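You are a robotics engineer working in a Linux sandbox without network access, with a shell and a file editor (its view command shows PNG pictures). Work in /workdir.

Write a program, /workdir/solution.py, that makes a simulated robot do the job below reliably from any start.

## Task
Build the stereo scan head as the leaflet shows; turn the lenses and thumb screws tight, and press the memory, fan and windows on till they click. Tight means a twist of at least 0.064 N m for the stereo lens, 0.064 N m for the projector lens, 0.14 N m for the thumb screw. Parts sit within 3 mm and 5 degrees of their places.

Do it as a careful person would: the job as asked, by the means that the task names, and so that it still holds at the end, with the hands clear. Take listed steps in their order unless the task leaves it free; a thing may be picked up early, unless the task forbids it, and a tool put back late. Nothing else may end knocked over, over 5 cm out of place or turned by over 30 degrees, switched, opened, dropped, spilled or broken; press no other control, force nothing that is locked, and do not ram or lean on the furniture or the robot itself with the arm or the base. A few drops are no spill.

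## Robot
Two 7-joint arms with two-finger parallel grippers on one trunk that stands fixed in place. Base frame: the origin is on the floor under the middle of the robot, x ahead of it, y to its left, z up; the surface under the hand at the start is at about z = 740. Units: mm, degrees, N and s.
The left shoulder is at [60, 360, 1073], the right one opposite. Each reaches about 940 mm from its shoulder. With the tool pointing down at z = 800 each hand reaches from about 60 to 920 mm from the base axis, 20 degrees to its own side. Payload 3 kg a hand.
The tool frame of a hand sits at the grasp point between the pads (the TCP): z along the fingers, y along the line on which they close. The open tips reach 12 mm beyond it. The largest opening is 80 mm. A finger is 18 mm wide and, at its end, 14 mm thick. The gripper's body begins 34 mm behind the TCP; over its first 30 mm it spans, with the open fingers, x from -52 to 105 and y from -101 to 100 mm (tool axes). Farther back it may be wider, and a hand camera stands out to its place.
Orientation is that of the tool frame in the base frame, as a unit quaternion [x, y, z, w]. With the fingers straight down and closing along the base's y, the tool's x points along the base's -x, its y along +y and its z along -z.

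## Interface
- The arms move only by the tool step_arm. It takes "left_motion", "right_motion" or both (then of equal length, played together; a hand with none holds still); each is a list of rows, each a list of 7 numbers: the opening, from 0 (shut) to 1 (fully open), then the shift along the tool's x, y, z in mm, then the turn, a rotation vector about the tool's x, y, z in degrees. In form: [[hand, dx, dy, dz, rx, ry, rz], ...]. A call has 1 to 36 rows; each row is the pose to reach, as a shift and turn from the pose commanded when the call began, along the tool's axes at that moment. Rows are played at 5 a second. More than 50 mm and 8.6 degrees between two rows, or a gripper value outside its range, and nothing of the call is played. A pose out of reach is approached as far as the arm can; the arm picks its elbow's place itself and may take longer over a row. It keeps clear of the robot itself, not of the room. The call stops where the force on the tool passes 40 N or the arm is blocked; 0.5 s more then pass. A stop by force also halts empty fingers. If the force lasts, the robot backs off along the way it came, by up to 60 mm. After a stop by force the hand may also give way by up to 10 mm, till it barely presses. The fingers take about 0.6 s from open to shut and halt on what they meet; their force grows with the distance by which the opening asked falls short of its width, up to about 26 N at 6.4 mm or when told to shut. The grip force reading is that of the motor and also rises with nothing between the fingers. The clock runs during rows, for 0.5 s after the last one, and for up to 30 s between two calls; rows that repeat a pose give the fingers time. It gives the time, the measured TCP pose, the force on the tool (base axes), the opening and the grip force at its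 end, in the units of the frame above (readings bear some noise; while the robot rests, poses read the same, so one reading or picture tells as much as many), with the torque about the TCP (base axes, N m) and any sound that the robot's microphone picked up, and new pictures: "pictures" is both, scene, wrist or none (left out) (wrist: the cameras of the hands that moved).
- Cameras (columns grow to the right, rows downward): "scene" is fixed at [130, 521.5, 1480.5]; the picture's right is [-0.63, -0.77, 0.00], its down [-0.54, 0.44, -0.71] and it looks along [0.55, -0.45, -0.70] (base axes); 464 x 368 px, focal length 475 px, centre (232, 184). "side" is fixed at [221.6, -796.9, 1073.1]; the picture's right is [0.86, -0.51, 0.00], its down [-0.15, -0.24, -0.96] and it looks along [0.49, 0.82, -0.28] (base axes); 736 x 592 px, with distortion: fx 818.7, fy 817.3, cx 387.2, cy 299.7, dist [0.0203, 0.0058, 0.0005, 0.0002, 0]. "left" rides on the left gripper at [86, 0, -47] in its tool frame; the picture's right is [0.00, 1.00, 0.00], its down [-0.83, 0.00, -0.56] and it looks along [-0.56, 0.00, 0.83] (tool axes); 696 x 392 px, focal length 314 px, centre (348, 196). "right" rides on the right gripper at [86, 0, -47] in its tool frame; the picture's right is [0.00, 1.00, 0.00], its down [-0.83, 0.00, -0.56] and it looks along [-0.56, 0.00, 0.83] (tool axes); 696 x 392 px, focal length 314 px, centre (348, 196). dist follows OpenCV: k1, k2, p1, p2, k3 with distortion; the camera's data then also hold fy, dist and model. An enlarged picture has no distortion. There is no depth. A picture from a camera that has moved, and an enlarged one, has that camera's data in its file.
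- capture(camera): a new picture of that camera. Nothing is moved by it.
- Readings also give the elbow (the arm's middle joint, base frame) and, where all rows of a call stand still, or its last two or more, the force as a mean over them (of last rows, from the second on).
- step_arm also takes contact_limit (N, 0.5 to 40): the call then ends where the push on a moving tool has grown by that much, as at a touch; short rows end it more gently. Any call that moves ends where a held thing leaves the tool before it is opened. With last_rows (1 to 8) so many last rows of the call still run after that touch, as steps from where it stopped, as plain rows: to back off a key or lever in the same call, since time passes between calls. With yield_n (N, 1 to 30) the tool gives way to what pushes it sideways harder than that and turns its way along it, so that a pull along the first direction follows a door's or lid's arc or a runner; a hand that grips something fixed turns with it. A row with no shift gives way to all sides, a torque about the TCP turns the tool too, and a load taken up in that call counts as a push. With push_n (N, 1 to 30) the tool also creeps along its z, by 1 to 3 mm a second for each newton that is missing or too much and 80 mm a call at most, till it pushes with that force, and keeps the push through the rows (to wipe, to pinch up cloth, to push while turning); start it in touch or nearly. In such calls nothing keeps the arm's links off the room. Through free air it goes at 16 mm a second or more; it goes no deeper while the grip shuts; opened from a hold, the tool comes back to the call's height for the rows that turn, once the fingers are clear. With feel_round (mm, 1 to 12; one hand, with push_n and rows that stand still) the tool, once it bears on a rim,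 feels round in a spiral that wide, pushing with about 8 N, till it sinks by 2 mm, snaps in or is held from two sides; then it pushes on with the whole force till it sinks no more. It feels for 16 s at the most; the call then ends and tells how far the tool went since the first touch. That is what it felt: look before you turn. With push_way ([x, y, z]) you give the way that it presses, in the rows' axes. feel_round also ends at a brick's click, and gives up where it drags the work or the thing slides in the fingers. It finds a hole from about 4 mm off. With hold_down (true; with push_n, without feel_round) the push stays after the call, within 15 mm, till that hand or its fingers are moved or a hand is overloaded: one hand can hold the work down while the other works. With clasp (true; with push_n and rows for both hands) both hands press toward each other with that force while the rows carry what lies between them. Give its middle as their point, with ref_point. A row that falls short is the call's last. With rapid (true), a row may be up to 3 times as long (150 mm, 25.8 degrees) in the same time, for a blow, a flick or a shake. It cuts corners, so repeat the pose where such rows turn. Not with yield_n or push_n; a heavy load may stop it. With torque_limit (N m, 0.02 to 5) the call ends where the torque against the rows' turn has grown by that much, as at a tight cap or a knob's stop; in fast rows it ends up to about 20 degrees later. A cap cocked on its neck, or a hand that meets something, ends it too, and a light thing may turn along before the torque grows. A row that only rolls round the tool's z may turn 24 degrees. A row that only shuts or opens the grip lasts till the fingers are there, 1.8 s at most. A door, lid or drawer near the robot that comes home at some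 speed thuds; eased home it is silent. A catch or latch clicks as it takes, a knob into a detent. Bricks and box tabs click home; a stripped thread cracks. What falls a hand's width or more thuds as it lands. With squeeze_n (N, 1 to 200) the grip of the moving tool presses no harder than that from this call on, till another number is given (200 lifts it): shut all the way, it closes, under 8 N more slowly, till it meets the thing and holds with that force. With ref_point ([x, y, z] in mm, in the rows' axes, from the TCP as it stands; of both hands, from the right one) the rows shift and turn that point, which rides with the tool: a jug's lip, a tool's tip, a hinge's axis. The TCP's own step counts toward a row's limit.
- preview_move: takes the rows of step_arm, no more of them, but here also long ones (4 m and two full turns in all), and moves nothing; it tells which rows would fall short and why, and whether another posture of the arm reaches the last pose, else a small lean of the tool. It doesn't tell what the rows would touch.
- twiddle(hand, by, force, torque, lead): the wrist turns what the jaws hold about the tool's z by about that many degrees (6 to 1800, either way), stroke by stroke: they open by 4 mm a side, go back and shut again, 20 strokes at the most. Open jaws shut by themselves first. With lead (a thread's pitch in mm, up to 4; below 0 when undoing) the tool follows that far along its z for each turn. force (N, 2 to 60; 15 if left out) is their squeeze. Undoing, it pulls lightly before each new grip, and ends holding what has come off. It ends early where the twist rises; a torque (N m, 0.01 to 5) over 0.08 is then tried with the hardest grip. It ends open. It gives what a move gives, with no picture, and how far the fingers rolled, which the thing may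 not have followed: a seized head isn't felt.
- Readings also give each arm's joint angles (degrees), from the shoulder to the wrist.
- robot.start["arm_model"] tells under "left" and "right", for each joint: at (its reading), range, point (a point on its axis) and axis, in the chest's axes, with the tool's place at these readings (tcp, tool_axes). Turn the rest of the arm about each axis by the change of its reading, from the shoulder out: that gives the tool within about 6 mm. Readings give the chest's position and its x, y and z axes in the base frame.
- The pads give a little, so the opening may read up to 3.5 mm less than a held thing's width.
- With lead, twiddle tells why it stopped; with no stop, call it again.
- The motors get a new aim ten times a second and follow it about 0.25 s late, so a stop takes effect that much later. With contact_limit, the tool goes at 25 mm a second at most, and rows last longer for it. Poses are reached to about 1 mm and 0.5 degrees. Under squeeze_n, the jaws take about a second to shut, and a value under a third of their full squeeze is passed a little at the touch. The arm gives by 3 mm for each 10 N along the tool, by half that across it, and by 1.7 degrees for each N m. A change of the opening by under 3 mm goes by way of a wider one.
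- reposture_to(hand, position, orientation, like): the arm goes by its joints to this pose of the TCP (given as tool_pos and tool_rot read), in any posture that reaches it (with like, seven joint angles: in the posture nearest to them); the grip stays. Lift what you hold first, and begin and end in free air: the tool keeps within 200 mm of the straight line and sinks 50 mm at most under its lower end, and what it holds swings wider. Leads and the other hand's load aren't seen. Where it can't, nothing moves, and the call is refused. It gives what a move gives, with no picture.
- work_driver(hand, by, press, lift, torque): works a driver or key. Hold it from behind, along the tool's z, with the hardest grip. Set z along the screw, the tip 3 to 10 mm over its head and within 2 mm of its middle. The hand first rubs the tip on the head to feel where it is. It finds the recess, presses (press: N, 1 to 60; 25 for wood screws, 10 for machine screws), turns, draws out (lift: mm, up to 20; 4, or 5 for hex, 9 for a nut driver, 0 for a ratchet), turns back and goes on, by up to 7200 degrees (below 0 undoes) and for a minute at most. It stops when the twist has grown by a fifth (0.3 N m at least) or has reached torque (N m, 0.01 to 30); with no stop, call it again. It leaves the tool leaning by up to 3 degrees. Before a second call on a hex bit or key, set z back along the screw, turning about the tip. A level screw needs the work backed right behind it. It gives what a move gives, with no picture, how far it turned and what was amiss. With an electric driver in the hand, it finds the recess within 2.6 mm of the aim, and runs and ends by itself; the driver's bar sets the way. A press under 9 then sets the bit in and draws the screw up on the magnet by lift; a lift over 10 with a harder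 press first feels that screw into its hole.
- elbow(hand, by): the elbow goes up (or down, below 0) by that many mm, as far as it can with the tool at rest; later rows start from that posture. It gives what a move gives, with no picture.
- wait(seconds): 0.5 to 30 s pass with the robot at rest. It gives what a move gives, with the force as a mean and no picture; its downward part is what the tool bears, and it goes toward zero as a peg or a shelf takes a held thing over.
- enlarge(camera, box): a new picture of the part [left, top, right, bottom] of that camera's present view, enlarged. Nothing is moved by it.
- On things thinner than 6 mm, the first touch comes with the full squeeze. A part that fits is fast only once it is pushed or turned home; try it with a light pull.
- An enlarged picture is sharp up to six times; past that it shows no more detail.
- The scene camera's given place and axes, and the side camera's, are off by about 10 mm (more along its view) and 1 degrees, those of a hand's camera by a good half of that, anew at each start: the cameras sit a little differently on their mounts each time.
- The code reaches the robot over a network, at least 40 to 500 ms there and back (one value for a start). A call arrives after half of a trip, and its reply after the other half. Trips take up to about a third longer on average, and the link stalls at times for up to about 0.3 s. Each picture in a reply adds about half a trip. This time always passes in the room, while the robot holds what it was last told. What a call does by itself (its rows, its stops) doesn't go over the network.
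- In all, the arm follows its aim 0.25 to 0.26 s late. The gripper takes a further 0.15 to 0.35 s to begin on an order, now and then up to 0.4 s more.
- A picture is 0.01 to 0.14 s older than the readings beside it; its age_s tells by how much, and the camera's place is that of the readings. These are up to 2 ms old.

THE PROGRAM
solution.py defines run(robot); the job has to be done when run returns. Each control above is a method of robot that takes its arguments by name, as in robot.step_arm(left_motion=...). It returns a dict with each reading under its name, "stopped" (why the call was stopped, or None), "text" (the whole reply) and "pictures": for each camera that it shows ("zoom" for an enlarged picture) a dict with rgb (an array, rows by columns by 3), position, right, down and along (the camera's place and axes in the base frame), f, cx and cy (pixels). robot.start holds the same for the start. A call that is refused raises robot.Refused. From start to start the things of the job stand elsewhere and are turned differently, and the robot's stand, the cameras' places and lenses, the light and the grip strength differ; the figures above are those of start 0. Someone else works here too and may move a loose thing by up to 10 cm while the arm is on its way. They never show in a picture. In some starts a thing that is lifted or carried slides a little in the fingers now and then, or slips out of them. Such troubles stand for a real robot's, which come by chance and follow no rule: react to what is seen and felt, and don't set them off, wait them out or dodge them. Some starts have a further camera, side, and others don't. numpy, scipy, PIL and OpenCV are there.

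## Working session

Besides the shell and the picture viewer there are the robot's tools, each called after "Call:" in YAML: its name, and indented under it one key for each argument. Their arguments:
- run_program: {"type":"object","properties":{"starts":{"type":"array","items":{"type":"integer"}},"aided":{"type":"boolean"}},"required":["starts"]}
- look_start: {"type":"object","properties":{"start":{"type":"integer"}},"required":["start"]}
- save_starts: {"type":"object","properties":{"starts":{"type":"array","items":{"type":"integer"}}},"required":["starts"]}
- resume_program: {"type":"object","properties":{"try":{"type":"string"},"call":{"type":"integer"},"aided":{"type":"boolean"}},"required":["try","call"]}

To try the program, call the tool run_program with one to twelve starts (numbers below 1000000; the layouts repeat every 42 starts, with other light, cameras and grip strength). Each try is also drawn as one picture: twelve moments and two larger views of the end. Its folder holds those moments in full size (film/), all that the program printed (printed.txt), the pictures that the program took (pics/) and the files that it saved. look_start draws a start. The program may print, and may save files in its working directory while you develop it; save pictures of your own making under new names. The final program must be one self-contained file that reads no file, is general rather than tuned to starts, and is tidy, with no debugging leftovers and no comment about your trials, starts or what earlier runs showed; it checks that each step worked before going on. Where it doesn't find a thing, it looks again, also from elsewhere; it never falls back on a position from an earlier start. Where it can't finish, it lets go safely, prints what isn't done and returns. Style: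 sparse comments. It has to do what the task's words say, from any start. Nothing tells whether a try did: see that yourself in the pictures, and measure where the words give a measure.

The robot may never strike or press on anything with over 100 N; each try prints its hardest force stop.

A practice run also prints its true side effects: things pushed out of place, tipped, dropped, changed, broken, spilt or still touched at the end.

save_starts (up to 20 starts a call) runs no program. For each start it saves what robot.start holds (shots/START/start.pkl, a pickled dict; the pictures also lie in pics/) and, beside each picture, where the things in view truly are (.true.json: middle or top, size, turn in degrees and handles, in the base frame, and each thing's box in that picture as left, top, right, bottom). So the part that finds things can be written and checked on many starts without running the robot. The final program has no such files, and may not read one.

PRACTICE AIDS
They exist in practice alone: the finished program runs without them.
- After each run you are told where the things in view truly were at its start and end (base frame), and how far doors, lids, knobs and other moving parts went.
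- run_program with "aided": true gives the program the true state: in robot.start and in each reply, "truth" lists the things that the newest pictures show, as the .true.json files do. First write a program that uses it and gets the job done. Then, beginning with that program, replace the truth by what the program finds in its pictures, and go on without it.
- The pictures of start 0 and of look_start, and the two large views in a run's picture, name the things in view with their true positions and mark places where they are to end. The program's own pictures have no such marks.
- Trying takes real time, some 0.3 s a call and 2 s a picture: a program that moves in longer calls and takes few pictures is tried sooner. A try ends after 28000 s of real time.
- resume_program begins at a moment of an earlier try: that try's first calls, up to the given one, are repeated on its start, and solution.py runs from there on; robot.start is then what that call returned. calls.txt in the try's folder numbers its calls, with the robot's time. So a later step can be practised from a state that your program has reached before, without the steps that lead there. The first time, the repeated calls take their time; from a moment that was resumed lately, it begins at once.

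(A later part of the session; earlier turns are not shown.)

```bash
cd /workdir && cat src/c_x_fallen.py src/d_arm.py
```

```text
# ---------------------------------------------------------------- finding a thing however it lies

def within(shape, points, grow):
    kind, x, y, a, b, z0, z1 = shape
    dx, dy, z = (points - [x, y, 0]).T
    aside = np.hypot(dx, dy) < a + grow if kind == 'rod' else (np.abs(dx) < a + grow) & (np.abs(dy) < b + grow)
    return aside & (z > z0 - grow) & (z < z1 + grow)


def surface(solids, gap):
    """Evenly spread points on the solids' outside, and their normals."""
    points, normals = [], []
    for s in solids:
        _, x, y, a, b, z0, z1 = s
        xs, ys, zs = (low + (np.arange(n) + 0.5) * (high - low) / n for low, high in ((x - a, x + a), (y - b, y + b), (z0, z1))
                      for n in [max(1, round((high - low) / gap))])
        for z, up in ((z0, -1), (z1, 1)):
            face = patch(xs, ys, [z])
            points.append(face[within(s, face, 0.01)]), normals.append(np.tile([0, 0, up], (len(points[-1]), 1)))
        for p, way in (part for z in zs for part in outline(s, z, gap)):
            points.append(p), normals.append(np.cross(way, [0, 0, 1]))
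    points, normals = np.concatenate(points), np.concatenate(normals)
    outside = ~np.any([within(s, points + 0.3 * normals, 0) for s in solids], axis=0)
    return points[outside], normals[outside]


class Likeness:
    """A part as seen from any side: its edges, with further `marks`, and its colours. Later coats hide earlier ones."""

    def __init__(self, kind, marks, *coats):
        self.model, self.solids = Model(dict.fromkeys(kind.model.shapes + kind.solids + marks), gap=kind.model.gap), kind.solids
        self.colours = list(dict.fromkeys(c[0] for c in coats if c[0]))
        points, normals = surface(kind.solids, (kind.radius + kind.height / 2) / 16)
        colour = np.zeros(len(points), int)
        for name, shape in coats[1:]:
            colour[within(shape, points, 0.05)] = self.colours.index(name) if name else -1
        keep = np.random.default_rng(0).permutation(np.flatnonzero(colour >= 0))
        self.points, self.normals, self.colour = points[keep], normals[keep], colour[keep]
        self.main = self.colours[0].split()[0]
        self.middle = points[colour == 0].mean(0) if kind in (BOARD, TEXTURE) else points.mean(0)

    def agreement(self, T, views, shifts=np.zeros((1, 3)), count=2000):
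        """For each of the shifts, the share of the surface in view that has its colour."""
        good, seen = np.zeros(len(shifts)), 1e-6
        for view in views:
            eye = apply(inv(T), view.camera[:3, 3])
            facing = (unit(eye - self.points) * self.normals).sum(1)
            pick = np.flatnonzero(facing > 0.15)[:count]
            points = apply(T, self.points[pick])
            free = view.shows(points) & unhidden(self.points[pick] + 0.3 * self.normals[pick], eye, [(np.eye(4), self.solids)])
            uv, weight = view.project(points + shifts[:, None]), facing[pick] * free
            for i in set(self.colour[pick]):
                these = self.colour[pick] == i
                good += sample(colour_map(view, self.colours[i]), uv[:, these]) @ weight[these]
            seen += weight.sum()
        return good / seen


CHIPS = [box(3.1, 9.6, 10, 20.5, 0, y) for y in (-7, 7)]
CONTACTS = box(3.1, 29, 1, 5)
LIKENESS = {kind: Likeness(kind, *rest) for kind, *rest in (
    (BOARD, [], ['green'], ('grey', box(33.6, 33.6, 2, 11, -13)), (None, rect(30, 30, 11, -13)), ('grey', box(8.1, 37.1, 2, 9.3, 22))),
    (SINK, [], ['orange smooth'], ('ribbed', box(28, 27, 5, 20))),
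    (FAN, [], ['black'], (None, rod(15, 0, 12)), ('black', ring(5, 0)), ('pale', ring(4.6, 12))),
    (MEMORY, CHIPS + [CONTACTS], ['blue'], ('black', CHIPS[0]), ('black', CHIPS[1]), ('yellow', CONTACTS)),
    (SCREW, [], ['grey'], ('ribbed', rod(10.6, 15.5, 24)), ('ribbed', rod(2, 0, 12))),
    (PROJECTOR, [], ['yellow'], ('grey', rod(11, 24.5, 30)), (None, ring(8, 30))),
    (CAMERA, [], ['red'], ('grey', rod(15, 26.6, 31.8)), (None, ring(12.9, 31.8))),
    (SLIDE, [], ['purple'], ('grey', ring(5.5, 14.8))),
    (LENS, [], ['black'], ('pale', rod(12.5, 0, 3.4)), ('black', ring(10, 0))),
    (BEAM_LENS, [ring(11, 0), ring(15.5, 16.8)], ['grey'], ('ribbed', rod(15.5, 0.5, 16.8)), ('grey smooth', rod(15.5, 17, 33.5))),
    (CARTRIDGE, [], ['orange']),
    (TEXTURE, [], ['green'], ('black', rod(7, 40.5, 57))),
    *((kind, [ring(kind.model.shapes[1][3] - 1, 0)], [colour], (None, rod(kind.model.shapes[1][3], 0, 13)))
      for kind, colour in ((RED, 'red'), (GREEN, 'green'), (WHITE, 'grey'))))}


def steepness(view, blur=0.0):
    tone = cv2.GaussianBlur(view.tone, (0, 0), blur) if blur else view.tone
    return np.sqrt(sum(np.square(d).sum(-1) for d in np.gradient(tone, axis=(0, 1))))


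def colour_map(view, words):
    """How well each pixel suits the colour and finish, from 0 to 1."""
    if (words,) not in view.masks:
        hue, saturation, value = view.hsv
        vivid = np.clip((saturation - 0.22) / 0.16, 0, 1) * (value > 0.15)
        light = np.clip((value - 0.45) / 0.25, 0, 1)
        steep = cv2.GaussianBlur(steepness(view, 0.6), (0, 0), 3)
        ribbed = steep ** 2 / (steep ** 2 + 9 * np.percentile(steep, 30) ** 2)
        maps = {name: vivid * ((hue - low) % 360 < high - low) for name, (low, high) in HUES.items()}
        maps.update(grey=1 - vivid, pale=(1 - vivid) * light, black=(1 - vivid) * (1 - light), ribbed=ribbed, smooth=1 - ribbed)
        view.masks[words,] = np.float32(np.mean([maps[w] for w in words.split()], axis=0))
    return view.masks[words,]


def shadow(view, things, grow):
    """The pixels that the things cover."""
    mask = np.zeros(view.size[::-1], np.uint8)
    for thing in things:
        for s in thing.kind.solids:
            kind, x, y, a, b, z0, z1 = s
            rim = np.array([(math.cos(t), math.sin(t)) for t in np.arange(12) * math.pi / 6] if kind == 'rod' else [(1, 1), (1, -1), (-1, 1), (-1, -1)])
            points = apply(thing.T, [(*p, z) for p in rim * [a + grow, b + grow] + [x, y] for z in (z0, z1 + grow)])
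            if (apply(inv(view.camera), points)[:, 2] > 10).all():
                cv2.fillConvexPoly(mask, cv2.convexHull(np.round(view.project(points)).astype(np.int32)), 1)
    return mask


ALIKE = {'red': 'red orange', 'orange': 'red orange yellow', 'yellow': 'orange yellow'}


def strangeness(kind, view, things, leaflet):
    """How much each pixel looks like the thing and not like those that are known."""
    colour, covers = LIKENESS[kind].main, [t for t in things if t.kind is COVER]
    others = [t for t in things if t.kind is not COVER]
    spots = view.on_plane(np.stack(np.meshgrid(*map(np.arange, view.size)), -1), TABLE)
    across, _, ahead = np.moveaxis(apply(inv(leaflet), spots), -1, 0)
    on_table = (spots[..., 0] > 466) & (spots[..., 0] < 1100) & ((ahead > 8) | (np.abs(across) > 240))
    if kind is MEMORY:
        blue = colour_map(view, 'blue') * (1 - shadow(view, covers, 2))
        return np.maximum(blue, 2 * colour_map(view, 'yellow')) * (1 - 0.5 * shadow(view, others, 0)) * on_table
    if colour == 'black':
        return colour_map(view, colour) * (1 - shadow(view, [t for t in things if t.kind is not CHASSIS], 2)) * on_table
    if colour != 'grey':
        alike = [t for t in things if t.kind in LIKENESS and LIKENESS[t.kind].main in ALIKE.get(colour, colour)]
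        return colour_map(view, colour) * (1 - shadow(view, alike, 2)) * (0.5 + 0.5 * on_table)
    steep = steepness(view)
    edges = cv2.morphologyEx(np.uint8(steep > 3 + 3 * np.median(steep)), cv2.MORPH_CLOSE, disc(9)) * colour_map(view, 'grey')
    edges *= on_table * (1 - 0.6 * shadow(view, things, 4)) * (1 - shadow(view, [t for t in things if t.kind is not CHASSIS], 2))
    on_blue = shadow(view, covers, -2) > shadow(view, [t for t in others if t.kind is not CHASSIS and t.middle[2] > TABLE + 80], 2)
    return np.where(on_blue, colour_map(view, 'pale'), edges)


def places(kind, views, things, leaflet, near, radius, step):
    """Scores and points, the best first, at which several views show something like the thing."""
    axis = np.arange(-radius, radius + 1, step)
    size = np.sort(np.ptp(kind.skin, axis=0)) / 2
    points = patch(near[0] + axis, near[1] + axis, TABLE + np.arange(2, 110, step))
    points = points[(points[:, 0] > 455) & (np.abs(points[:, 2] - near[2]) <= radius)]
    room = Obstacles(things).clearance(points[:, None])
    points = points[(room > size[0] - step) & (room < size[2] + step)]
    total, count = np.zeros(len(points)), np.zeros(len(points))
    for v in views:
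        scale = v.f / np.linalg.norm(v.camera[:3, 3] - near)
        blurred = cv2.GaussianBlur(np.float32(strangeness(kind, v, things, leaflet)), (0, 0), 0.6 * size[2] * scale)
        seen = v.shows(points)
        total, count = total + seen * np.sqrt(np.minimum(sample(blurred, v.project(points)), 1)), count + seen
    scores, found = (total / (count + 0.5)) ** 2 / (1 + (np.linalg.norm((points - near)[:, :2], axis=1) / 250) ** 2), []
    while len(found) < 4 and scores.max(initial=0) > 0.04:
        found.append((scores.max(), points[scores.argmax()]))
        scores[np.linalg.norm(points - found[-1][1], axis=1) < 2 * size[2] + 8] = 0
    return found


def attitudes(kind, step):
    """Orientations, some `step` degrees apart, that differ in looks."""
    period = 0 if kind.round else kind.period
    for tilt in np.linspace(0, 180, 2 * round(90 / step) + 1):
        for yaw in np.linspace(0, 360, max(1, round(360 / step * math.sin(math.radians(tilt)))), endpoint=False):
            for spin in np.linspace(0, period, max(1, round(period / step)), endpoint=False):
                yield pose(yaw=yaw) @ turn([tilt, 0, 0]) @ pose(yaw=spin)


def refine(kind, T, views, reaches=(2.5, 1.5, 1.0, 0.7)):
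    """Fits all six ways, and scores the result by edges and colours."""
    look = LIKENESS[kind]
    T = fit(look.model, T, views, np.array([5, 5, 5, 0.2, 0.2, 1e-4 if kind.round else 0.2]), T @ pose(z=kind.height / 2), reaches)
    return (support(look.model, T, views)[0] + 2 * look.agreement(T, views)[0]) / 3, T


def recognise(kind, views, point):
    """The score and pose of the thing, with its middle near the point."""
    look, foot = LIKENESS[kind], pose(*-LIKENESS[kind].middle)
    ball = point + patch(*[np.linspace(-1, 1, 7) * (kind.radius + 5)] * 2, np.linspace(-4, kind.radius, 4))
    views = [copy.copy(v) for v in views]
    for v in views:
        v.blockers = [(T, [s]) for T, solids in v.blockers for s in solids if unhidden(ball, v.camera[:3, 3], [(T, [s])]).mean() < 0.97]

    def rough(M, step, n, edges=True):
        shifts = patch(*[step * np.arange(-n, n + 1)] * 3)
        scores = look.agreement(M @ foot, views, shifts, 60) + (contrast(look.model, M @ foot, views, shifts, step, 50) if edges else 0)
        return scores.max(), pose(*shifts[scores.argmax()]) @ M

    def best(scored, count):
        return [M for _, M in sorted(scored, key=lambda s: -s[0])[:count]]

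    found = [pose(*point) @ R for R in attitudes(kind, 15 if kind.round else 22.5)]
    if not kind.round:
        found = best((rough(M, kind.radius / 6, 2, False) for M in found), 200)
    found = best((rough(M, 3, 3 if kind.round else 2) for M in found), 30 if kind.round else 10)
    turns = patch([-6, 0, 6], [-6, 0, 6], [0] if kind.round else [-6, 0, 6])
    found = [best((rough(M @ turn(r), 1.5, 1) for r in turns), 1)[0] for M in found]
    found = best((refine(kind, M @ foot, views) for M in found), 2)
    faces = [0, 0, 0], [180, 0, 0], [90, 0, 0], [-90, 0, 0], [0, 90, 0], [0, -90, 0]
    twins = [turn(faces[1])] if kind.round else [turn(r) @ pose(yaw=yaw) for yaw in range(0, kind.period, 90) for r in faces]
    half = pose(z=kind.height / 2)
    found += [M @ foot for M in best((rough(T @ half @ R @ inv(foot @ half), 1.5, 3) for T in found for R in twins), 6)]
    return max((refine(kind, T, views) for T in found), key=lambda s: s[0])
# ---------------------------------------------------------------- arms

DOWN = turn([0, 180, 0])
CAMERA_AT = np.array([86.0, 0.0, -48.0])
CAMERA_WAY = np.array([-0.563, 0.0, 0.827])


def hand_pose(position, yaw, pitch=0.0):
    """Fingers down. At yaw 0 the camera is on the robot's side; pitch swings the tips away from the camera."""
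    return pose(*position, yaw) @ turn([0, -pitch, 0]) @ DOWN


def lean_and_yaw(T):
    """Splits a hand's orientation into a lean (rotation vector) after a turn about the vertical."""
    up = -T[:3, 2]
    lean = unit(np.array([-up[1], up[0], 0])) * math.degrees(math.acos(np.clip(up[2], -1, 1)))
    return lean, yaw_of(turn(-lean) @ T @ DOWN)


def finger_solids(width):
    half = width / 2
    return [s for k in (-1, 1) for s in (box(20, 15, -10, 11, 0, k * (half + 7)), box(22, 22, -40, -10, 0, k * (half + 17)))]


class Trouble(Exception):
    pass


class Lost(Trouble):
    """A thing is not where it was thought to be."""


class Regrip(Trouble):
    """The held thing has to be set down and taken anew."""


class Arm:
    """Tracks the commanded pose (`aim`), about which the measured one (`at`) scatters, and the thing it holds."""

    def __init__(self, robot, side):
        self.robot, self.side = robot, side
        self.sign = 1 if side == 'left' else -1
        self.shoulder = np.array([60.0, 360.0 * self.sign, 1073.0])
        self.mount = np.zeros(7)
        self.held = self.hold = self.seen = self.held_width = None
        self.clicked = False
        self.read(robot.start)
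        self.opening = self.width
        self.resync()

    def read(self, reply):
        self.reply = reply
        self.at = np.eye(4)
        self.at[:3, :3] = Rotation.from_quat(reply[self.side + '_tool_rot']).as_matrix()
        self.at[:3, 3] = reply[self.side + '_tool_pos']
        self.width = reply[self.side + '_width']
        self.force = np.array(reply[self.side + '_wrist_force'], float)
        self.clicked |= 'snap' in reply.get('text', '')
        if self.held:
            self.held.T = self.at @ self.hold

    def resync(self):
        give = self.force @ self.at[:3, :3] * [0.15, 0.15, 0.3] * (np.linalg.norm(self.force) > 2)
        self.aim, self.doubt = self.at @ pose(*-give), np.array([4.0, 0.1])

    def wrist_turn(self, T):
        """How far the last joint is from the middle of its range at T, in degrees."""
        offset = T[:3, 3] - self.shoulder
        bearing = math.degrees(math.atan2(offset[1], offset[0]))
        return wrap(self.sign * (lean_and_yaw(T)[1] - bearing) + 48)

    def spare_reach(self, T):
        offset = T[:3, 3] - 207 * T[:3, 2] - self.shoulder
        along = offset @ T[:3, 2]
        return 717 - math.hypot(math.sqrt(offset @ offset - along ** 2) - 88, along)

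    def reaches(self, T, spare=6):
        return self.spare_reach(T) > spare and abs(self.wrist_turn(T)) < 160 and T[1, 3] * self.sign > -230

    def between(self, A, B, speed):
        (lean_a, yaw_a), (lean_b, yaw_b) = lean_and_yaw(A), lean_and_yaw(B)
        spin = self.sign * (self.wrist_turn(B) - self.wrist_turn(A))
        spin += wrap(yaw_b - yaw_a - spin)
        angle = abs(spin) + np.linalg.norm(lean_b - lean_a)
        n = max(1, math.ceil(np.linalg.norm(B[:3, 3] - A[:3, 3]) / speed), math.ceil(angle / 8))
        path = []
        for t in np.arange(1, n + 1) / n:
            T = turn(lean_a + t * (lean_b - lean_a)) @ pose(yaw=yaw_a + t * spin) @ DOWN
            T[:3, 3] = A[:3, 3] + t * (B[:3, 3] - A[:3, 3])
            path.append(T)
        return path

    def play(self, path, opening=None, **options):
        """One call through the poses of `path`. Tells whether it ran to its end."""
        self.opening = self.opening if opening is None else float(np.clip(opening, 0, 80))
        steps = [inv(self.aim) @ T for T in path]
        rows = [[min(1.0, self.opening / 80)] + [float(x) for x in (*D[:3, 3], *rotvec_of(D))] for D in steps]
        self.read(self.robot.step_arm(**{self.side + '_motion': rows}, **options))
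        whole = not self.reply['stopped'] and 'out of reach' not in self.reply['text']
        if self.held and (self.width < 0.3 * self.held_width or 'left the tool' in str(self.reply['stopped'])):
            self.resync()
            name, self.held = self.held.kind.name, None
            raise Lost(f'the {name} has left the fingers')
        error = inv(path[-1]) @ self.at
        if not whole or {'push_n', 'yield_n'} & set(options) or np.linalg.norm(error[:3, 3]) > 9:
            self.resync()
            return whole
        strides = np.linalg.norm(np.diff([self.aim[:3, 3]] + [T[:3, 3] for T in path], axis=0), axis=1)
        self.aim = path[-1].copy()
        if strides.sum() > 0.4 and np.linalg.norm(self.force) < 4.5:
            scatter = np.array([0.45 ** 2 + (0.04 * strides[-5:].max()) ** 2, 0.12 ** 2])
            self.doubt += [strides.sum() ** 2 * math.radians(1) ** 2 * self.doubt[1] + 0.005, 0.0005]
            gain = self.doubt / (self.doubt + scatter)
            self.aim = nudge(self.aim, np.r_[gain[0] * error[:3, 3], gain[1] * np.radians(rotvec_of(error))])
            self.doubt *= 1 - gain
        return True

    def move(self, *legs, speed=40.0, opening=None, **options):
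        """Goes through poses; a leg may also be (pose, mm per row)."""
        path, last = [], self.aim
        for leg in legs:
            goal, stride = leg if isinstance(leg, tuple) else (leg, speed)
            if not np.allclose(goal, last, atol=1e-6):
                path += self.between(last, goal, stride)
            last = goal
        path += [last] * 2
        while path:
            n = 1
            while n < min(36, len(path)) and np.linalg.norm(rotvec_of(inv(self.aim) @ path[n])) < 160:
                n += 1
            if not self.play(path[:n], opening, **options):
                return False
            path = path[n:]
        return True

    def wound(self):
        joints = self.reply[self.side + '_joint angles']
        return abs(joints[0]) > 75 or abs(joints[2]) > 55

    def unwind(self):
        """Back to the elbow-up posture; the hand has to be in free air."""
        offset = self.at[:3, 3] - self.shoulder
        like = [-self.sign * math.degrees(math.atan2(offset[1], offset[0])), 0, 0, 120, 0, 60, float(self.wrist_turn(self.at)) - 48]
        self.read(self.robot.reposture_to(hand=self.side, position=[float(x) for x in self.at[:3, 3]], like=like,
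                                          orientation=[float(x) for x in Rotation.from_matrix(self.at[:3, :3]).as_quat()]))
        self.resync()

    def home_in(self, goal, within=0.35):
        """Small corrections till the measured place is right, the height aside."""
        for attempt in range(12):
            miss = goal[:3, 3] - self.at[:3, 3]
            if math.hypot(*miss[:2]) < within * (1 + attempt / 10) and abs(miss[2]) < 0.9:
                return
            self.play([raised(goal, 0.5)] + [goal] * 3)

    def grip(self, opening, **options):
        self.play([self.aim] * 3, opening, **options)

    def take(self, thing, hold):
        self.held, self.hold, self.held_width = thing, hold, self.width
        thing.T = self.at @ hold

    def slid(self, drop):
        down = inv(self.at) @ raised(self.at, -drop)
        self.seen = down @ self.seen
        self.take(self.held, down @ self.hold)

    def let_go(self, margin=3.5):
        self.held = None
        self.grip(self.width + 1 + 2 * margin)

    def twiddle(self, **options):
        self.held = None
        self.read(self.robot.twiddle(hand=self.side, **options))
        self.resync()
        self.opening = self.width

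    def press(self, force, rows=8, **options):
        """Pushes straight down."""
        way = [float(x) for x in -self.aim[2, :3]]
        return self.play([self.aim] * rows, push_n=force, push_way=way, **options)

    def look(self, target=None, radius=0.0):
        """A picture; enlarged round `target` where that is in view."""
        picture = None
        if target is not None:
            camera = nudge(self.at @ pose(*CAMERA_AT) @ turn([0, -34.25, 0]) @ pose(yaw=90), self.mount)
            x, y, depth = apply(inv(camera), target)
            half = max(radius * 314 / max(depth, 1), 33)
            if half < 170:
                u = np.clip(348 + 314 * x / depth, half * 1.775, 696 - half * 1.775)
                v = np.clip(196 + 314 * y / depth, half, 392 - half)
                frame = [u - half * 1.775, v - half, u + half * 1.775, v + half]
                picture = self.robot.enlarge(camera=self.side, box=[round(float(k)) for k in frame])['pictures']['zoom']
        picture = picture or self.robot.capture(camera=self.side)['pictures'][self.side]
        return View(dict(picture, position=apply(self.at, CAMERA_AT)), self.mount, [(self.at, finger_solids(self.width))])
```

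```bash
cd /workdir && cat src/e_plan.py; cat dev/x_run.py; cat dev/build.py
```

```text
# ---------------------------------------------------------------- planning

BODY = np.concatenate([patch(np.linspace(-32, 32, 8), np.linspace(-101, 101, 25), [-34]),
                       patch([-32, 32], np.linspace(-101, 101, 25), [-60]),
                       patch([-52, -42], np.linspace(-32, 32, 8), [-55]), patch([42, 52, 62], [-6, 6], [-52]),
                       patch(np.linspace(70, 102, 5), np.linspace(-20, 20, 5), [-35]), patch([108], [-20, 0, 20], [-58])])
PITCHES = sorted(range(-35, 36, 5), key=abs)
MARGINS = ((7, 0), (3.5, 1.5), (2, 4))  # room beside each pad before it closes, and what that costs


def hand_skin(width):
    """Points on the underside of the gripper's body, the camera and the fingers, in the tool frame."""
    half, parts = width / 2, [BODY]
    for k in (-1, 1):
        parts += [patch([-9, 0, 9], k * (half + np.array([0, 7, 14])), [12, 3]),
                  patch([-10, 0, 10], k * (half + np.array([2, 10, 18])), [-8]),
                  patch([-10.5, 0, 10.5], k * (half + np.array([4, 15, 26])), [-20])]
    return np.concatenate(parts)


class Thing:
    def __init__(self, kind, T):
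        self.kind, self.T = kind, T

    @property
    def middle(self):
        return apply(self.T, [0, 0, self.kind.height / 2])

    def covers(self, point):
        x, y, _ = apply(inv(self.T), point)
        return any(abs(x - s[1]) < s[3] + 3 and abs(y - s[2]) < s[4] + 3 for s in self.kind.solids)


class Obstacles:
    """Things as upright columns on the table, and the slanting leaflet behind them."""

    def __init__(self, things, leaflet=None):
        self.leaflet = leaflet
        rows = []
        for thing in things:
            for kind, x, y, a, b, _, top in thing.kind.solids:
                size = (a, b, 0) if kind == 'box' else (0, 0, a)
                rows.append((*apply(thing.T, [x, y, top]), *unit(thing.T[:2, 0]), *size))
        self.columns = np.float32(rows)

    def clearance(self, points):
        """The least distance of each set of points (the last but one axis) from any obstacle."""
        p = np.float32(points)
        least = p[..., 2] - TABLE
        if self.leaflet is not None:
            q = apply(inv(self.leaflet), p)
            least = np.minimum(least, np.maximum(q[..., 2], np.abs(q[..., 0]) - 215) - 4)
        low, high = p.reshape(-1, 3).min(0) - 25, p.reshape(-1, 3).max(0) + 25
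        for x, y, top, c, s, a, b, r in self.columns:
            size = math.hypot(a, b) + r
            if top < low[2] or not (low[0] - size < x < high[0] + size and low[1] - size < y < high[1] + size):
                continue
            dx, dy, dz = p[..., 0] - x, p[..., 1] - y, p[..., 2] - top
            du, dv = np.abs(dx * c + dy * s) - a, np.abs(dy * c - dx * s) - b
            aside = np.hypot(np.maximum(du, 0), np.maximum(dv, 0)) + np.minimum(np.maximum(du, dv), 0) - r
            least = np.minimum(least, np.hypot(np.maximum(aside, 0), np.maximum(dz, 0)) + np.minimum(np.maximum(aside, dz), 0))
        return least.min(-1)


def grasp_pose(kind, yaw, tips, pitch):
    """The hand in the part's frame, with the pads' lowest corner at the level `tips`."""
    x, _, top = kind.grip[:3]
    middle = (tips + min(top, tips + 18)) / 2
    G = hand_pose((x, 0, middle), yaw, pitch)
    level = tips + 12 * math.cos(math.radians(pitch)) + 9 * abs(math.sin(math.radians(pitch)))
    return G @ pose(z=(level - middle) / G[2, 2])


def clears(kind, G):
    """Whether the gripper's body and the camera stay off the part itself."""
    return Obstacles([Thing(kind, pose(z=TABLE))]).clearance(apply(raised(G, TABLE), BODY)) > 3


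def grip_width(kind, yaw):
    return kind.grip[3] if yaw % 180 < 45 else kind.grip[4]


def stance_cost(arm, hands, width, obstacles):
    """What it costs to have the hand at each of these poses with that opening."""
    cost = np.array([abs(arm.wrist_turn(H)) / 150 + 3 / arm.spare_reach(H) if arm.reaches(H) else np.inf for H in hands])
    able = np.isfinite(cost)
    if able.any():
        room = obstacles.clearance(np.array([apply(H, hand_skin(width)) for H in np.array(hands)[able]]))
        cost[able] += np.where(room > 0.4, 8 * np.exp(-room / 2.5), np.inf)
    return cost


Plan = collections.namedtuple('Plan', 'cost arm grasp goal width margin', defaults=(None,) * 5)
NO_PLAN = Plan(np.inf)


def cheapest(plans):
    return min(plans, key=lambda p: p.cost, default=NO_PLAN)


def plan(arm, kind, start, goal, obstacles, pitches=PITCHES):
    """The cheapest grasp that serves both at `start` and at `goal`. For a part with no front the goal's yaw is chosen."""
    low, top = kind.grip[1:3]
    yaws = [y for y in range(0, 360, 15 if kind.round else 90) if grip_width(kind, y)]
    best = NO_PLAN
    for pitch in pitches:
        for tips in np.arange(low, max(top - 6.5, low) + 0.1, 2.0):
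            fixed = abs(pitch) / 6 + max(0, 14 - (top - tips)) ** 2 / 25
            for width in {grip_width(kind, yaw) for yaw in yaws}:
                if fixed >= best.cost:
                    continue
                ways = [grasp_pose(kind, yaw, tips, pitch) for yaw in yaws if grip_width(kind, yaw) == width]
                ways = [G for G in ways if clears(kind, G)]
                put = stance_cost(arm, [goal @ G for G in ways], width + 6, obstacles)
                for margin, penalty in MARGINS:
                    if not ways or fixed + penalty + put.min() >= best.cost:
                        continue
                    take = stance_cost(arm, [start @ G for G in ways], min(width + 2 * margin, 80), obstacles)
                    total = take[:, None] + put + fixed + penalty
                    if kind.period:
                        total[~np.eye(len(ways), dtype=bool)] = np.inf
                    i, j = np.unravel_index(total.argmin(), total.shape)
                    if total[i, j] < best.cost:
                        best = Plan(total[i, j], arm, ways[i], goal @ ways[j] @ inv(ways[i]), width, margin)
    return best


def plan_stretch(arm, start, obstacles):
    """A grasp for a cover beyond upright reach: off its middle, or with the hand rolled across its top."""
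    best = NO_PLAN
    for u in (0, 30, 60):
        for roll in range(0, 21, 2):
            fixed = u / 40 + roll / 3
            if fixed < best.cost:
                rolled = pose(-arm.sign * u, 0, 63) @ turn([roll, 0, 0]) @ pose(z=-63)
                grasps = [rolled @ grasp_pose(COVER, yaw, tips, pitch) for yaw in (0, 180) for pitch in PITCHES for tips in (52, 56)]
                grasps = [G for G in grasps if clears(COVER, G)]
                cost = stance_cost(arm, [start @ G for G in grasps], 76, obstacles) + fixed
                if cost.min() < best.cost:
                    best = Plan(cost.min(), arm, grasps[cost.argmin()], None, 58 + roll / 5, 8)
    return best


import pickle, base64, time, traceback, zlib
np.set_printoptions(precision=2, suppress=True, linewidth=200)
LOG = open('log.txt', 'w')
def note(*a):
    print(*['%.2f' % x if isinstance(x, float) else x for x in a], file=LOG, flush=True)
class Spy:
    def __init__(self, robot, n=0):
        self._r, self.start, self.n = robot, robot.start, n
        self.Refused = robot.Refused
    def __getattr__(self, name):
        f = getattr(self._r, name)
        def call(**k):
            r = f(**k); self.n += 1
            side = k.get('hand') or k.get('camera') or ('left' if 'left_motion' in k else 'right')
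            opts = {a: b for a, b in k.items() if 'motion' not in a and a not in ('hand', 'camera', 'push_way', 'box')}
            rows = k.get(side + '_motion')
            words = [l for l in r['text'].split('\n') if l and not any(l.startswith(p) for p in ('left joints', 'right joints', 'clock', 'left_', 'right_', 'chest', 'truth'))] if name not in ('enlarge', 'capture') else []
            if side + '_tool_pos' in r and name not in ('enlarge', 'capture'):
                note('   #%d %s %s %s %s t=%.0f j=%s p=%s F=%s w=%.1f %s' % (self.n, name, side[0], len(rows) if rows else '', opts or '', r['clock'], ','.join('%.0f' % j for j in r[side + '_joint angles']), np.array(r[side + '_tool_pos']),
                     np.array(r[side + '_wrist_force']), r[side + '_width'], ' | '.join(words)[:700]))
            return r
        return call
_init = View.__init__
VIEWS = []
def _keep(self, picture, mount, blockers=()):
    _init(self, picture, mount, blockers); self.picture = picture; self.no = SPY.n; VIEWS.extend([] if WATCH else [self])
View.__init__ = _keep
_fit = fit
def fit(model, T, views, *a, **k):
    out = _fit(model, T, views, *a, **k)
    if WATCH:
        v = views[-1]
        name = [n for n, x in globals().items() if isinstance(x, Kind) and x.model is model]
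        d = inv(T) @ out
        note('      fit #%d' % v.no, name, 'moved', d[:3, 3], rotvec_of(d), 'support %.2f %.2f' % support(model, out, views))
        if not hasattr(v, 'drawn'): v.drawn = v.picture['rgb'][:, :, ::-1].copy()
        for p in Edges(model, out, v).uv:
            cv2.circle(v.drawn, tuple(int(x) for x in np.round(p * 16)), 14, (255, 0, 255), -1, cv2.LINE_AA, 4)
        cv2.imwrite('v%03d.jpg' % v.no, v.drawn)
        v.fits = getattr(v, 'fits', []) + [(name, T, out)]
        pickle.dump((v.picture, v.mount, v.blockers, v.fits), open('v%03d.pkl' % v.no, 'wb'))
    return out
WATCH = False
KINDS = {n: x for n, x in list(globals().items()) if isinstance(x, Kind)}
def save(job, label):
    name = lambda k: [n for n, x in KINDS.items() if x is k][0]
    S = dict(n=SPY.n, things=[(name(t.kind), {k: v for k, v in vars(t).items() if k != 'kind'}) for t in job.things], named={k: job.things.index(t) for k, t in job.named.items()},
             arms=[{k: v for k, v in vars(a).items() if k not in ('robot', 'reply', 'held')} for a in job.arms], other={k: v for k, v in vars(job).items() if k not in ('robot', 'arms', 'things', 'named')})
    pickle.dump(S, open('ck_%03d.pkl' % SPY.n, 'wb'))
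    note('== checkpoint', label, 'call', SPY.n)
def restore(job, S):
    for n, d in S['things']:
        t = Thing(KINDS[n], d['T']); vars(t).update(d); job.things.append(t)
    job.named = {k: job.things[i] for k, i in S['named'].items()}
    for a, d in zip(job.arms, S['arms']): vars(a).update(d)
    vars(job).update(S['other']); SPY.n = S['n']
def run(robot):
    global SPY, WATCH
    SPY = Spy(robot)
    job = Job(SPY)
    try:
        if STATE: restore(job, pickle.loads(zlib.decompress(base64.b64decode(STATE))))
        else:
            job.survey()
            for t in job.things: note(t.kind.name, t.T[:3, 3], yaw_of(t.T))
            note('leaflet', job.leaflet[:3, 3], yaw_of(job.leaflet))
            save(job, 'survey')
            pickle.dump([(v.picture, v.mount, v.blockers) for v in VIEWS], open('survey.pkl', 'wb'))
        WATCH = True
        if 'experiment' in globals(): return experiment(job)
        for step in STEPS[:LAST]:
            if step.name not in job.named:
                job.fit_part(step); save(job, step.name)
        for arm in job.arms: job.park(arm)
    except Exception as e:
        note(traceback.format_exc()); print(len(job.named), repr(e)[:150])
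import glob, sys, base64, zlib
src = ''.join(open(f).read() for f in sorted(glob.glob('/workdir/src/*.py')))
state, last, extras = None, 99, []
for a in sys.argv[1:]:
    if a.endswith('.pkl'): state = base64.b64encode(zlib.compress(open(a, 'rb').read())).decode()
    elif a.isdigit(): last = int(a)
    else: extras.append(a)
if extras: src += '\nSTATE = %r\nLAST = %d\n' % (state, last)
for extra in extras:
    src += '\n\n' + open(extra).read()
open('/workdir/solution.py', 'w').write(src.rstrip() + '\n')
compile(src, 's', 'exec')
```

```bash
cd /workdir && cat src/f_job.py
```

```text
# ---------------------------------------------------------------- the job

Step = collections.namedtuple('Step', 'name kind base u entry rest seat click twist')

# A part goes on its base at u along it. Its foot enters at the level `entry`, comes to `rest` under a light
# push and ends at `seat`, clicked home or turned tight.
STEPS = [Step(*s) for s in (
    ('board', BOARD, 'chassis', -62, 31, 25, 25, False, 0),
    ('heat sink', SINK, 'board', -13, 11, 3.1, 3.1, False, 0),
    ('memory', MEMORY, 'board', 22, 9.3, 6.8, 1.6, True, 0),
    ('fan', FAN, 'heat sink', 0, 20, 17, 16, True, 0),
    ('projector', PROJECTOR, 'chassis', 18, 23, 16, 16, False, 0),
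    ('left camera', CAMERA, 'chassis', -125, 23, 16, 16, False, 0),
    ('right camera', CAMERA, 'chassis', 125, 23, 16, 16, False, 0),
    ('slide', SLIDE, 'projector', 0, 30, 23.5, 23.5, False, 0),
    ('projector lens', BEAM_LENS, 'projector', 0, 39, 26.4, 24, False, 0.064),
    ('left lens', LENS, 'left camera', 0, 33, 30.2, 28, False, 0.064),
    ('right lens', LENS, 'right camera', 0, 33, 30.2, 28, False, 0.064),
    ('cartridge', CARTRIDGE, 'chassis', 89, 26, 16, 16, False, 0),
    ('texture camera', TEXTURE, 'chassis', 58, 23, 16, 16, False, 0),
    ('cover', COVER, 'chassis', 0, 28, 16, 16, False, 0),
    ('left screw', SCREW, 'cover', -170, 73, 67, 61, False, 0.14),
    ('right screw', SCREW, 'cover', 170, 73, 67, 61, False, 0.14),
    ('left red window', RED, 'cover', -125, 73, 69.3, 68, True, 0),
    ('white window', WHITE, 'cover', 18, 73, 69.3, 68, True, 0),
    ('green window', GREEN, 'cover', 58, 73, 69.3, 68, True, 0),
    ('right red window', RED, 'cover', 125, 73, 69.3, 68, True, 0))]

# Kind, how many, and the side on which they are laid out (0: either).
KIT = ((COVER, 1, 0), (FULL_RACK, 1, 1), (BOARD, 1, 1), (SINK, 1, 1), (FAN, 1, 1), (RED, 2, 1), (GREEN, 1, 1), (WHITE, 1, 1),
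       (PROJECTOR, 1, -1), (CAMERA, 2, -1), (TEXTURE, 1, -1), (CARTRIDGE, 1, -1), (SLIDE, 1, -1), (LENS, 2, -1), (BEAM_LENS, 1, -1))

# The left hand's place, yaw and pitch for the first pictures; the right hand mirrors them.
SURVEY = ((540, 270, 1000, 0, 0), (690, 350, 970, -90, 0), (690, 110, 915, -90, -10), (620, 70, 915, 0, 15),
          (690, 110, 915, 75, 0), (680, 150, 930, 75, -28), (740, 200, 940, 0, 0), (650, 110, 1000, 0, 25))

PAD_PLANE = turn([90, 0, 0])


class Bench:
    """Where things are, and moving the hands among them."""

    def __init__(self, robot):
        self.arms = [Arm(robot, 'left'), Arm(robot, 'right')]
        self.things, self.named, self.leaflet = [], {}, None

    def obstacles(self, *left_out):
        return Obstacles([t for t in self.things if t not in left_out], self.leaflet)

    def blockers(self, near, subjects):
        return [(t.T, t.kind.solids) for t in self.things if t not in subjects and distance(t.T, near) < t.kind.radius + 150]

    def loose(self, kind):
        return [t for t in self.things if t.kind is kind and t not in self.named.values()]

    def vacant(self, T):
        return 460 < T[0, 3] < 960 and not any(t.covers(T[:3, 3]) for t in self.things)

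    def park(self, arm):
        home = hand_pose((480, 430 * arm.sign, 1030), 0)
        if np.linalg.norm(arm.aim[:3, 3] - home[:3, 3]) > 20:
            arm.move(raised(arm.aim, max(0, 900 - arm.aim[2, 3])), home, speed=48)
        if arm.wound():
            arm.unwind()

    def make_way(self, arm):
        for other in self.arms:
            if other is not arm or arm.wound():
                self.park(other)

    def travel(self, arm, goal, opening=None):
        """Up, across and down, just high enough to clear everything, even if the load should sag."""
        points = hand_skin(max(arm.width, opening or 0))
        if arm.held:
            points = np.r_[points, apply(inv(arm.at) @ raised(arm.held.T, -20), arm.held.kind.skin)]
        obstacles = self.obstacles(arm.held)
        for attempt in range(2):
            lowest = max(arm.aim[2, 3], goal[2, 3])
            for level in np.arange(lowest, max(lowest, 960) + 1, 10):
                start, end = (raised(T, level - T[2, 3]) for T in (arm.aim, goal))
                if obstacles.clearance(np.array([apply(T, points) for T in arm.between(start, end, 10)])).min() > 14:
                    break
            if arm.move((start, 25), (end, 30 if arm.held else 40), (goal, 20), opening=opening):
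                return
            if arm.reply['stopped']:
                break
            self.park(arm)
        raise Trouble('the way is blocked')

    def look(self, arm, target=None, radius=0.0, subjects=()):
        view = arm.look(target, radius)
        view.blockers += self.blockers(arm.at, subjects)
        return view

    def look_at(self, arm, thing, margin=18):
        return self.look(arm, thing.middle, thing.kind.radius + margin, [thing])

    def vantage(self, arm, thing, wish):
        """The wished pose of the hand, or else one from which the neighbours hide less of the thing."""
        points, blockers, obstacles = apply(thing.T, thing.kind.skin), self.blockers(thing.T, [thing]), self.obstacles()
        above = [hand_pose(thing.middle + [0, 0, 110], yaw_of(wish @ DOWN) + yaw) @ pose(-x) for yaw in range(0, 360, 45) for x in (20, 50)]
        poses = [wish] + [H for H, cost in zip(above, stance_cost(arm, above, 80, obstacles)) if cost < 2]
        return max(poses, key=lambda H: min(0.75, unhidden(points, apply(H, CAMERA_AT), blockers).mean()))

    def viewpoints(self, point, span, subject=None):
        """An arm and three poses from which its camera, `span` away, sees the point from different sides."""
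        arm, obstacles = self.arms[int(point[1] < 0)], self.obstacles()
        poses = [hand_pose(point, yaw, pitch) @ pose(*-(CAMERA_AT + span * CAMERA_WAY)) for yaw in range(0, 360, 30) for pitch in (-20, 0, 20)]
        poses = [H for H, cost in zip(poses, stance_cost(arm, poses, 80, obstacles)) if cost < 1.6]
        ball, blockers = point + patch([-8, 8], [-8, 8], [0, 8]), self.blockers(pose(*point), [subject])
        worth = np.array([0.05 + unhidden(ball, apply(H, CAMERA_AT), blockers).mean() - abs(arm.wrist_turn(H)) / 2000 for H in poses])
        ways, chosen = np.array([H[:3, :3] @ CAMERA_WAY for H in poses]), []
        for _ in range(min(3, len(poses))):
            chosen.append(worth.argmax())
            worth = worth * np.minimum(np.linalg.norm(ways - ways[chosen[-1]], axis=1), 0.9)
        return arm, sorted((poses[i] for i in chosen), key=arm.wrist_turn, reverse=bool(arm.wrist_turn(arm.at) > 0))

    def look_round(self, point, span, radius=None, subject=None):
        arm, poses = self.viewpoints(point, span, subject)
        self.make_way(arm)
        views = []
        for H in poses:
            self.travel(arm, H, opening=80)
            views.append(self.look(arm, point if radius else None, radius, [subject]))
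        return views

    def survey(self):
        views = {}
        for arm in self.arms:
            self.park(arm)
        for arm in self.arms:
            s = arm.sign
            views[s] = []
            for x, y, z, yaw, pitch in SURVEY:
                arm.move(hand_pose((x, y * s, z), yaw * s, pitch))
                views[s].append(arm.look())
            self.park(arm)
            found = find(CHASSIS, views[s][:1], TABLE) or find(CHASSIS, views[s], TABLE)
            if not found:
                raise Trouble('the chassis is nowhere to be seen')
            chassis = calibrate(views[s][:-1], found[0][1])
        self.named['chassis'] = Thing(CHASSIS, chassis)
        self.things.append(self.named['chassis'])
        self.leaflet = find_leaflet([views[1][-1], views[-1][-1]])
        for kind, count, side in KIT:
            seen = [views[side][i] for i in (0, 1, 6)] if side else views[-1][:-1]
            for score, T in find(kind, seen, TABLE, lambda T: self.vacant(T) and T[1, 3] * side >= 0)[:count]:
                if score > 0.38:
                    self.enter(kind, T)

    def enter(self, kind, T):
        if kind is FULL_RACK:
            self.things += [Thing(RACK, T), Thing(MEMORY, T @ pose(z=18))] + [Thing(SCREW, T @ pose(u, 0, 6.2)) for u in (-36, -76)]
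        else:
            self.things.append(Thing(kind, T))

    def seek(self, kind, near):
        """Looks for a thing from above the place `near`, then from all round."""
        x, y = near[:2, 3]
        poses = [hand_pose((min(x - 60, 740), y, 920), 0), hand_pose((min(x, 740), y + 60, 920), -90), hand_pose((min(x, 740), y - 60, 920), 90)]
        poses += [hand_pose((x, y * s, z), yaw * s, pitch) for s in (np.sign(y), -np.sign(y)) for x, y, z, yaw, pitch in SURVEY[:2] + SURVEY[6:7]]
        views = []
        for H in poses:
            arm = self.arms[int(H[1, 3] < 0)]
            if not arm.reaches(H):
                continue
            self.make_way(arm)
            self.travel(arm, H, opening=80)
            views.append(self.look(arm))
            for score, T in find(kind, views[-3:], TABLE, self.vacant, 90)[:1]:
                note('seek', kind.name, score, T[:3, 3], yaw_of(T))
                if score > 0.45:
                    return self.enter(kind, T)
        raise Trouble(f'the {kind.name} is nowhere to be seen')

    def relocate(self, arm):
        """Finds the chassis anew, and with it all that is on it."""
        chassis, body = self.named['chassis'], self.named.get('cover', self.named['chassis'])
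        self.make_way(arm)
        views = []
        for u in (-90, 90):
            self.travel(arm, hand_pose(apply(chassis.T, [u, -30, 185]), yaw_of(chassis.T) + 90), opening=80)
            views.append(arm.look())
        T, score = settle(body.kind, body.T, views, 6, 2)
        if score < 0.4:
            score, T = (find(body.kind, views, body.T[2, 3]) or [(0, None)])[0]
        if score < 0.35:
            raise Trouble('the chassis is nowhere to be seen')
        note('relocate', score, (inv(body.T) @ T)[:2, 3], yaw_of(inv(body.T) @ T))
        shift = T @ inv(body.T)
        for thing in self.named.values():
            thing.T = shift @ thing.T


class Job(Bench):
    def choose(self, thing, start, goal, pitches=PITCHES):
        obstacles = self.obstacles(thing)
        return cheapest(plan(arm, thing.kind, start, goal, obstacles, pitches) for arm in self.arms)

    def free_spot(self, thing):
        others = np.concatenate([apply(t.T, t.kind.skin) for t in self.things if t is not thing])[:, :2]
        spots = patch(np.arange(520, 640, 10), np.arange(-150, 151, 15), [TABLE])
        room = np.linalg.norm(spots[:, None, :2] - others, axis=-1).min(1)
        return pose(*spots[(np.minimum(room, 125) - 0.05 * np.abs(spots[:, 1])).argmax()])

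    def draw_near(self, cover, goal):
        """A plan that sets the cover down within upright reach."""
        obstacles, middle = self.obstacles(cover), grasp_pose(COVER, 0, 55, 0)
        way = cheapest(plan_stretch(arm, cover.T, obstacles) for arm in self.arms)
        spots = [pose(-dx, dy) @ cover.T for dx in range(0, 121, 10) for dy in range(-160, 161, 20)]
        spots.sort(key=lambda T: 0.05 * distance(T, cover.T) - min(15, max(a.spare_reach(T @ middle) for a in self.arms)))
        for T in spots if way.arm else ():
            if (way.arm.reaches(T @ way.grasp, 12) and obstacles.clearance(apply(raised(T, 18), COVER.skin)) > 17
                    and stance_cost(way.arm, [T @ way.grasp], 76, obstacles) < 5 and self.choose(cover, T, goal).cost < 6):
                return way._replace(goal=T)
        return NO_PLAN

    def route(self, thing, goal):
        """The next move: a thing and its plan. That is the thing to its goal, else to a place on the table from which
        it is easier, else a neighbour out of the way."""
        direct = self.choose(thing, thing.T, goal)
        if thing.kind in (MEMORY, SCREW) or direct.arm and tilt_of(direct.grasp) > 179:
            return thing, direct
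        if thing.kind is COVER:
            return thing, direct if direct.cost < 3 else cheapest([self.draw_near(thing, goal), direct._replace(cost=direct.cost + 20)])
        best, total = direct, direct.cost - 2.5
        for yaw in {yaw_of(goal), yaw_of(thing.T)} if thing.kind.period else (0,):
            spot = self.free_spot(thing) @ pose(yaw=yaw)
            onward = self.choose(thing, spot, goal).cost
            first = self.choose(thing, thing.T, spot) if onward < total else NO_PLAN
            if first.arm and onward + first.cost / 4 < total:
                best, total = first, onward + first.cost / 4
        if best.arm:
            return thing, best
        near = [t for t in self.things if t.kind.grip and t.kind not in (MEMORY, SCREW, COVER) and t is not thing and t not in self.named.values()]
        for other in sorted(near, key=lambda t: distance(t.T, thing.T))[:3]:
            way = self.choose(other, other.T, self.free_spot(other) @ pose(yaw=yaw_of(other.T)))
            if way.arm and distance(other.T, thing.T) < 130:
                return other, way
        return thing, NO_PLAN

    def approach(self, thing, way):
        """Goes over the thing and looks. Tells whether it lies as the plan took it to."""
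        arm, kind, before = way.arm, thing.kind, thing.T
        self.make_way(arm)
        over, opening = raised(thing.T @ way.grasp, 45), min(80, way.width + 2 * way.margin)
        stands = [self.vantage(arm, thing, over)]
        if kind is MEMORY:
            stands.insert(0, raised(over, 15) @ pose(y=50 * np.sign(over[:2, 1] @ (arm.shoulder - thing.middle)[:2])))
        views = []
        for H in stands:
            self.travel(arm, H, opening)
            views.append(self.look_at(arm, thing))
        T, score = settle(kind, thing.T, views, *((10, 3) if kind is COVER else (5, 8)))
        if score < 0.45:
            raise Lost(f'the {kind.name} is not where it was')
        thing.T = along_stripes(T, views[-1]) if kind is SLIDE else T
        if distance(before, thing.T) > 3 or abs(wrap(yaw_of(thing.T) - yaw_of(before))) > 5:
            return False
        if H is not over:
            self.travel(arm, over)
        return True

    def close_on(self, thing, way):
        arm, kind, goal = way.arm, thing.kind, thing.T @ way.grasp
        if not arm.move((raised(goal, 22), 10), (goal, 5), contact_limit=8):
            raise Lost(f'the fingers met something at the {kind.name}')
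        arm.home_in(goal, 0.5)
        arm.grip(0)
        if not max(way.width - 4, 0.4 * way.width) < arm.width < way.width + 3:
            raise Lost(f'the {kind.name} is not gripped')
        dx, _, dz = (inv(goal) @ arm.at)[:3, 3]
        arm.take(thing, inv(way.grasp @ pose(dx, 0, dz)))

    def pick(self, thing, way):
        arm, model = way.arm, thing.kind.model
        self.close_on(thing, way)
        view = self.look_at(arm, thing, 30)
        T = fit(model, thing.T, [view], np.array([2, 2, 0.3, 0.02, 0.02, 0.05]), arm.at @ pose(z=5) @ PAD_PLANE)
        arm.seen = inv(arm.at) @ T
        note('   in hand', support(model, T, [view])[0])
        arm.move((raised(arm.aim, 25), 6))

    def check_hold(self, arm):
        """Looks whether the held thing has slid down in the fingers, and allows for it. Tells by how much."""
        thing = arm.held
        view, model, T = self.look_at(arm, thing, 30), thing.kind.model, arm.at @ arm.seen
        drop = max(np.arange(0, 24, 0.7), key=lambda d: support(model, raised(T, -d), [view])[0] - 0.08 * (d > 1.5))
        now = fit(model, raised(T, -drop), [view], np.array([0.05, 0.05, 3, 1e-4, 1e-4, 1e-4]), reaches=(1.0, 0.7))
        drop, score = T[2, 3] - now[2, 3], support(model, now, [view])[0]
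        note('   SLID' if drop > 0.9 else '   sag', drop, score)
        if drop > 0.9:
            arm.slid(drop)
        return drop if score > 0.45 else np.inf

    def put_down(self, arm, goal):
        thing = arm.held
        self.travel(arm, raised(goal, 30) @ inv(arm.hold))
        self.check_hold(arm)
        arm.move((raised(goal, 4) @ inv(arm.hold), 5), contact_limit=4)
        arm.press(3, 8)
        arm.press(1, 4)
        arm.let_go(5)
        thing.T = upright(thing.T, TABLE)
        arm.move((raised(arm.aim, 35), 10))

    def sight(self, arm, step, spin):
        """From over the place, with the part in hand: the place at its base's foot, as the picture shows it."""
        thing, base = arm.held, self.named[step.base]
        offset = pose(step.u, 0, 0, spin)
        hover = raised(base.T @ offset, 110 if thing.kind is COVER else step.entry + 35)
        self.travel(arm, hover @ inv(arm.hold))
        if self.check_hold(arm) > 6 and thing.kind not in (MEMORY, SCREW):
            raise Regrip(f'the {step.name} has slid in the fingers')
        if thing.kind is COVER:
            return base.T @ offset
        view = self.look(arm, apply(base.T @ offset, [0, 0, step.entry]), thing.kind.radius + 30, [base])
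        model = base.kind.model
        T = fit(model, search(model, base.T, [view], 3), [view], FLAT * [1, 1, 1, 1, 1, 1e-4 if base.kind.radius > 100 else 1])
        if support(model, T, [view])[0] < 0.35:
            self.astray = True
            raise Regrip(f'the {base.kind.name} is not where it was')
        return T @ offset

    def lower_in(self, arm, step, place, spiral):
        """Lets the held part down into its place, feeling for it if need be. Tells whether it went in."""
        def is_in():
            x, y, z = (inv(place) @ arm.held.T)[:3, 3]
            note('   level', np.array([x, y, z - step.rest]), rotvec_of(inv(place) @ arm.held.T))
            return z < step.rest + 1.1 and math.hypot(x, y) < 3.5
        above = raised(place, step.entry + 3) @ inv(arm.hold)
        if arm.move((above, 8), contact_limit=6):
            arm.home_in(above)
        arm.clicked = False
        arm.press(4, int(step.entry - step.rest) + 9, yield_n=1.5)
        if is_in() or self.check_hold(arm) > 0.9 and is_in():
            return True
        arm.press(7, 6, yield_n=1.5)
        if is_in():
            return True
        arm.press(6, 4, feel_round=spiral)
        return is_in() or self.check_hold(arm) > 0.9 and is_in()

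    def click(self, arm, step, place):
        for force in (8, 14, 20, 26):
            if not arm.clicked:
                arm.press(force, 6)
                note('   pressed', (inv(place) @ arm.held.T)[:3, 3] - [0, 0, step.seat])
        if not arm.clicked:
            raise Trouble(f'the {step.name} does not click')

    def tighten(self, arm, step, place):
        thing = arm.held
        if tilt_of(arm.at) < 178:
            arm.let_go()
            thing.T = raised(place, step.rest)
            arm.move((raised(arm.aim, 20), 8))
            way = self.choose(thing, thing.T, thing.T, [0])
            self.approach(thing, way)
            self.close_on(thing, way)
            arm = way.arm
        for _ in range(5):
            arm.twiddle(by=1800, force=15, torque=1.6 * step.twist, lead=0.8)
            if arm.reply['stopped']:
                return arm
        raise Trouble(f'the {step.name} does not get tight')

    def insert(self, arm, step, spin):
        thing = arm.held
        for spiral in (2, 3, 4):
            place = self.sight(arm, step, spin)
            if self.lower_in(arm, step, place, spiral):
                break
            arm.move((raised(arm.aim, 12), 4))
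        else:
            raise Regrip(f'the {step.name} does not go in')
        if step.click:
            self.click(arm, step, place)
        arm.press(1, 5)
        if step.twist:
            arm = self.tighten(arm, step, place)
        else:
            arm.let_go()
        thing.T = upright(thing.T, place[2, 3] + step.seat)
        arm.move((raised(arm.aim, 20), 8), (raised(arm.aim, 45), 15))
        view = self.look_at(arm, thing)
        thing.T = fit(thing.kind.model, thing.T, [view])
        note('   left', (inv(place) @ thing.T)[:2, 3], yaw_of(inv(place) @ thing.T), support(thing.kind.model, thing.T, [view])[0])

    def fit_part(self, step):
        last, self.astray = self.named[step.base].T, step.kind is COVER
        for attempt in range(12):
            if self.astray:
                self.relocate(self.arms[1])
                self.astray = False
            goal = self.named[step.base].T @ pose(step.u, 0, step.rest)
            if not self.loose(step.kind):
                self.seek(step.kind, last)
            if step.kind is SCREW:
                thing = min(self.loose(SCREW), key=lambda t: self.choose(t, t.T, goal).cost)
            else:
                thing = min(self.loose(step.kind), key=lambda t: distance(t.T, goal))
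            thing, way = self.route(thing, goal)
            if not way.arm:
                raise Trouble(f'there is no way to grip the {step.name}')
            final = thing.kind is step.kind and distance(way.goal, goal) < 1
            note(step.name, '/', thing.kind.name, 'final' if final else 'relay', way.arm.side, way.cost, way.grasp[:3, 3], lean_and_yaw(way.grasp), way.margin)
            try:
                if not self.approach(thing, way):
                    continue
                start = thing.T
                self.pick(thing, way)
                if not final:
                    self.put_down(way.arm, way.goal)
                    continue
                try:
                    self.insert(way.arm, step, yaw_of(inv(goal) @ way.goal))
                    self.named[step.name] = thing
                    return
                except Regrip as reason:
                    note('REGRIP', reason)
                    self.put_down(way.arm, start)
            except Lost as reason:
                note('LOST', reason)
                self.things.remove(thing)
                last = thing.T
                way.arm.let_go(7)
                way.arm.move((raised(way.arm.aim, 40), 10))
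                self.seek(thing.kind, last)
        raise Trouble(f'the {step.name} is not done')
```

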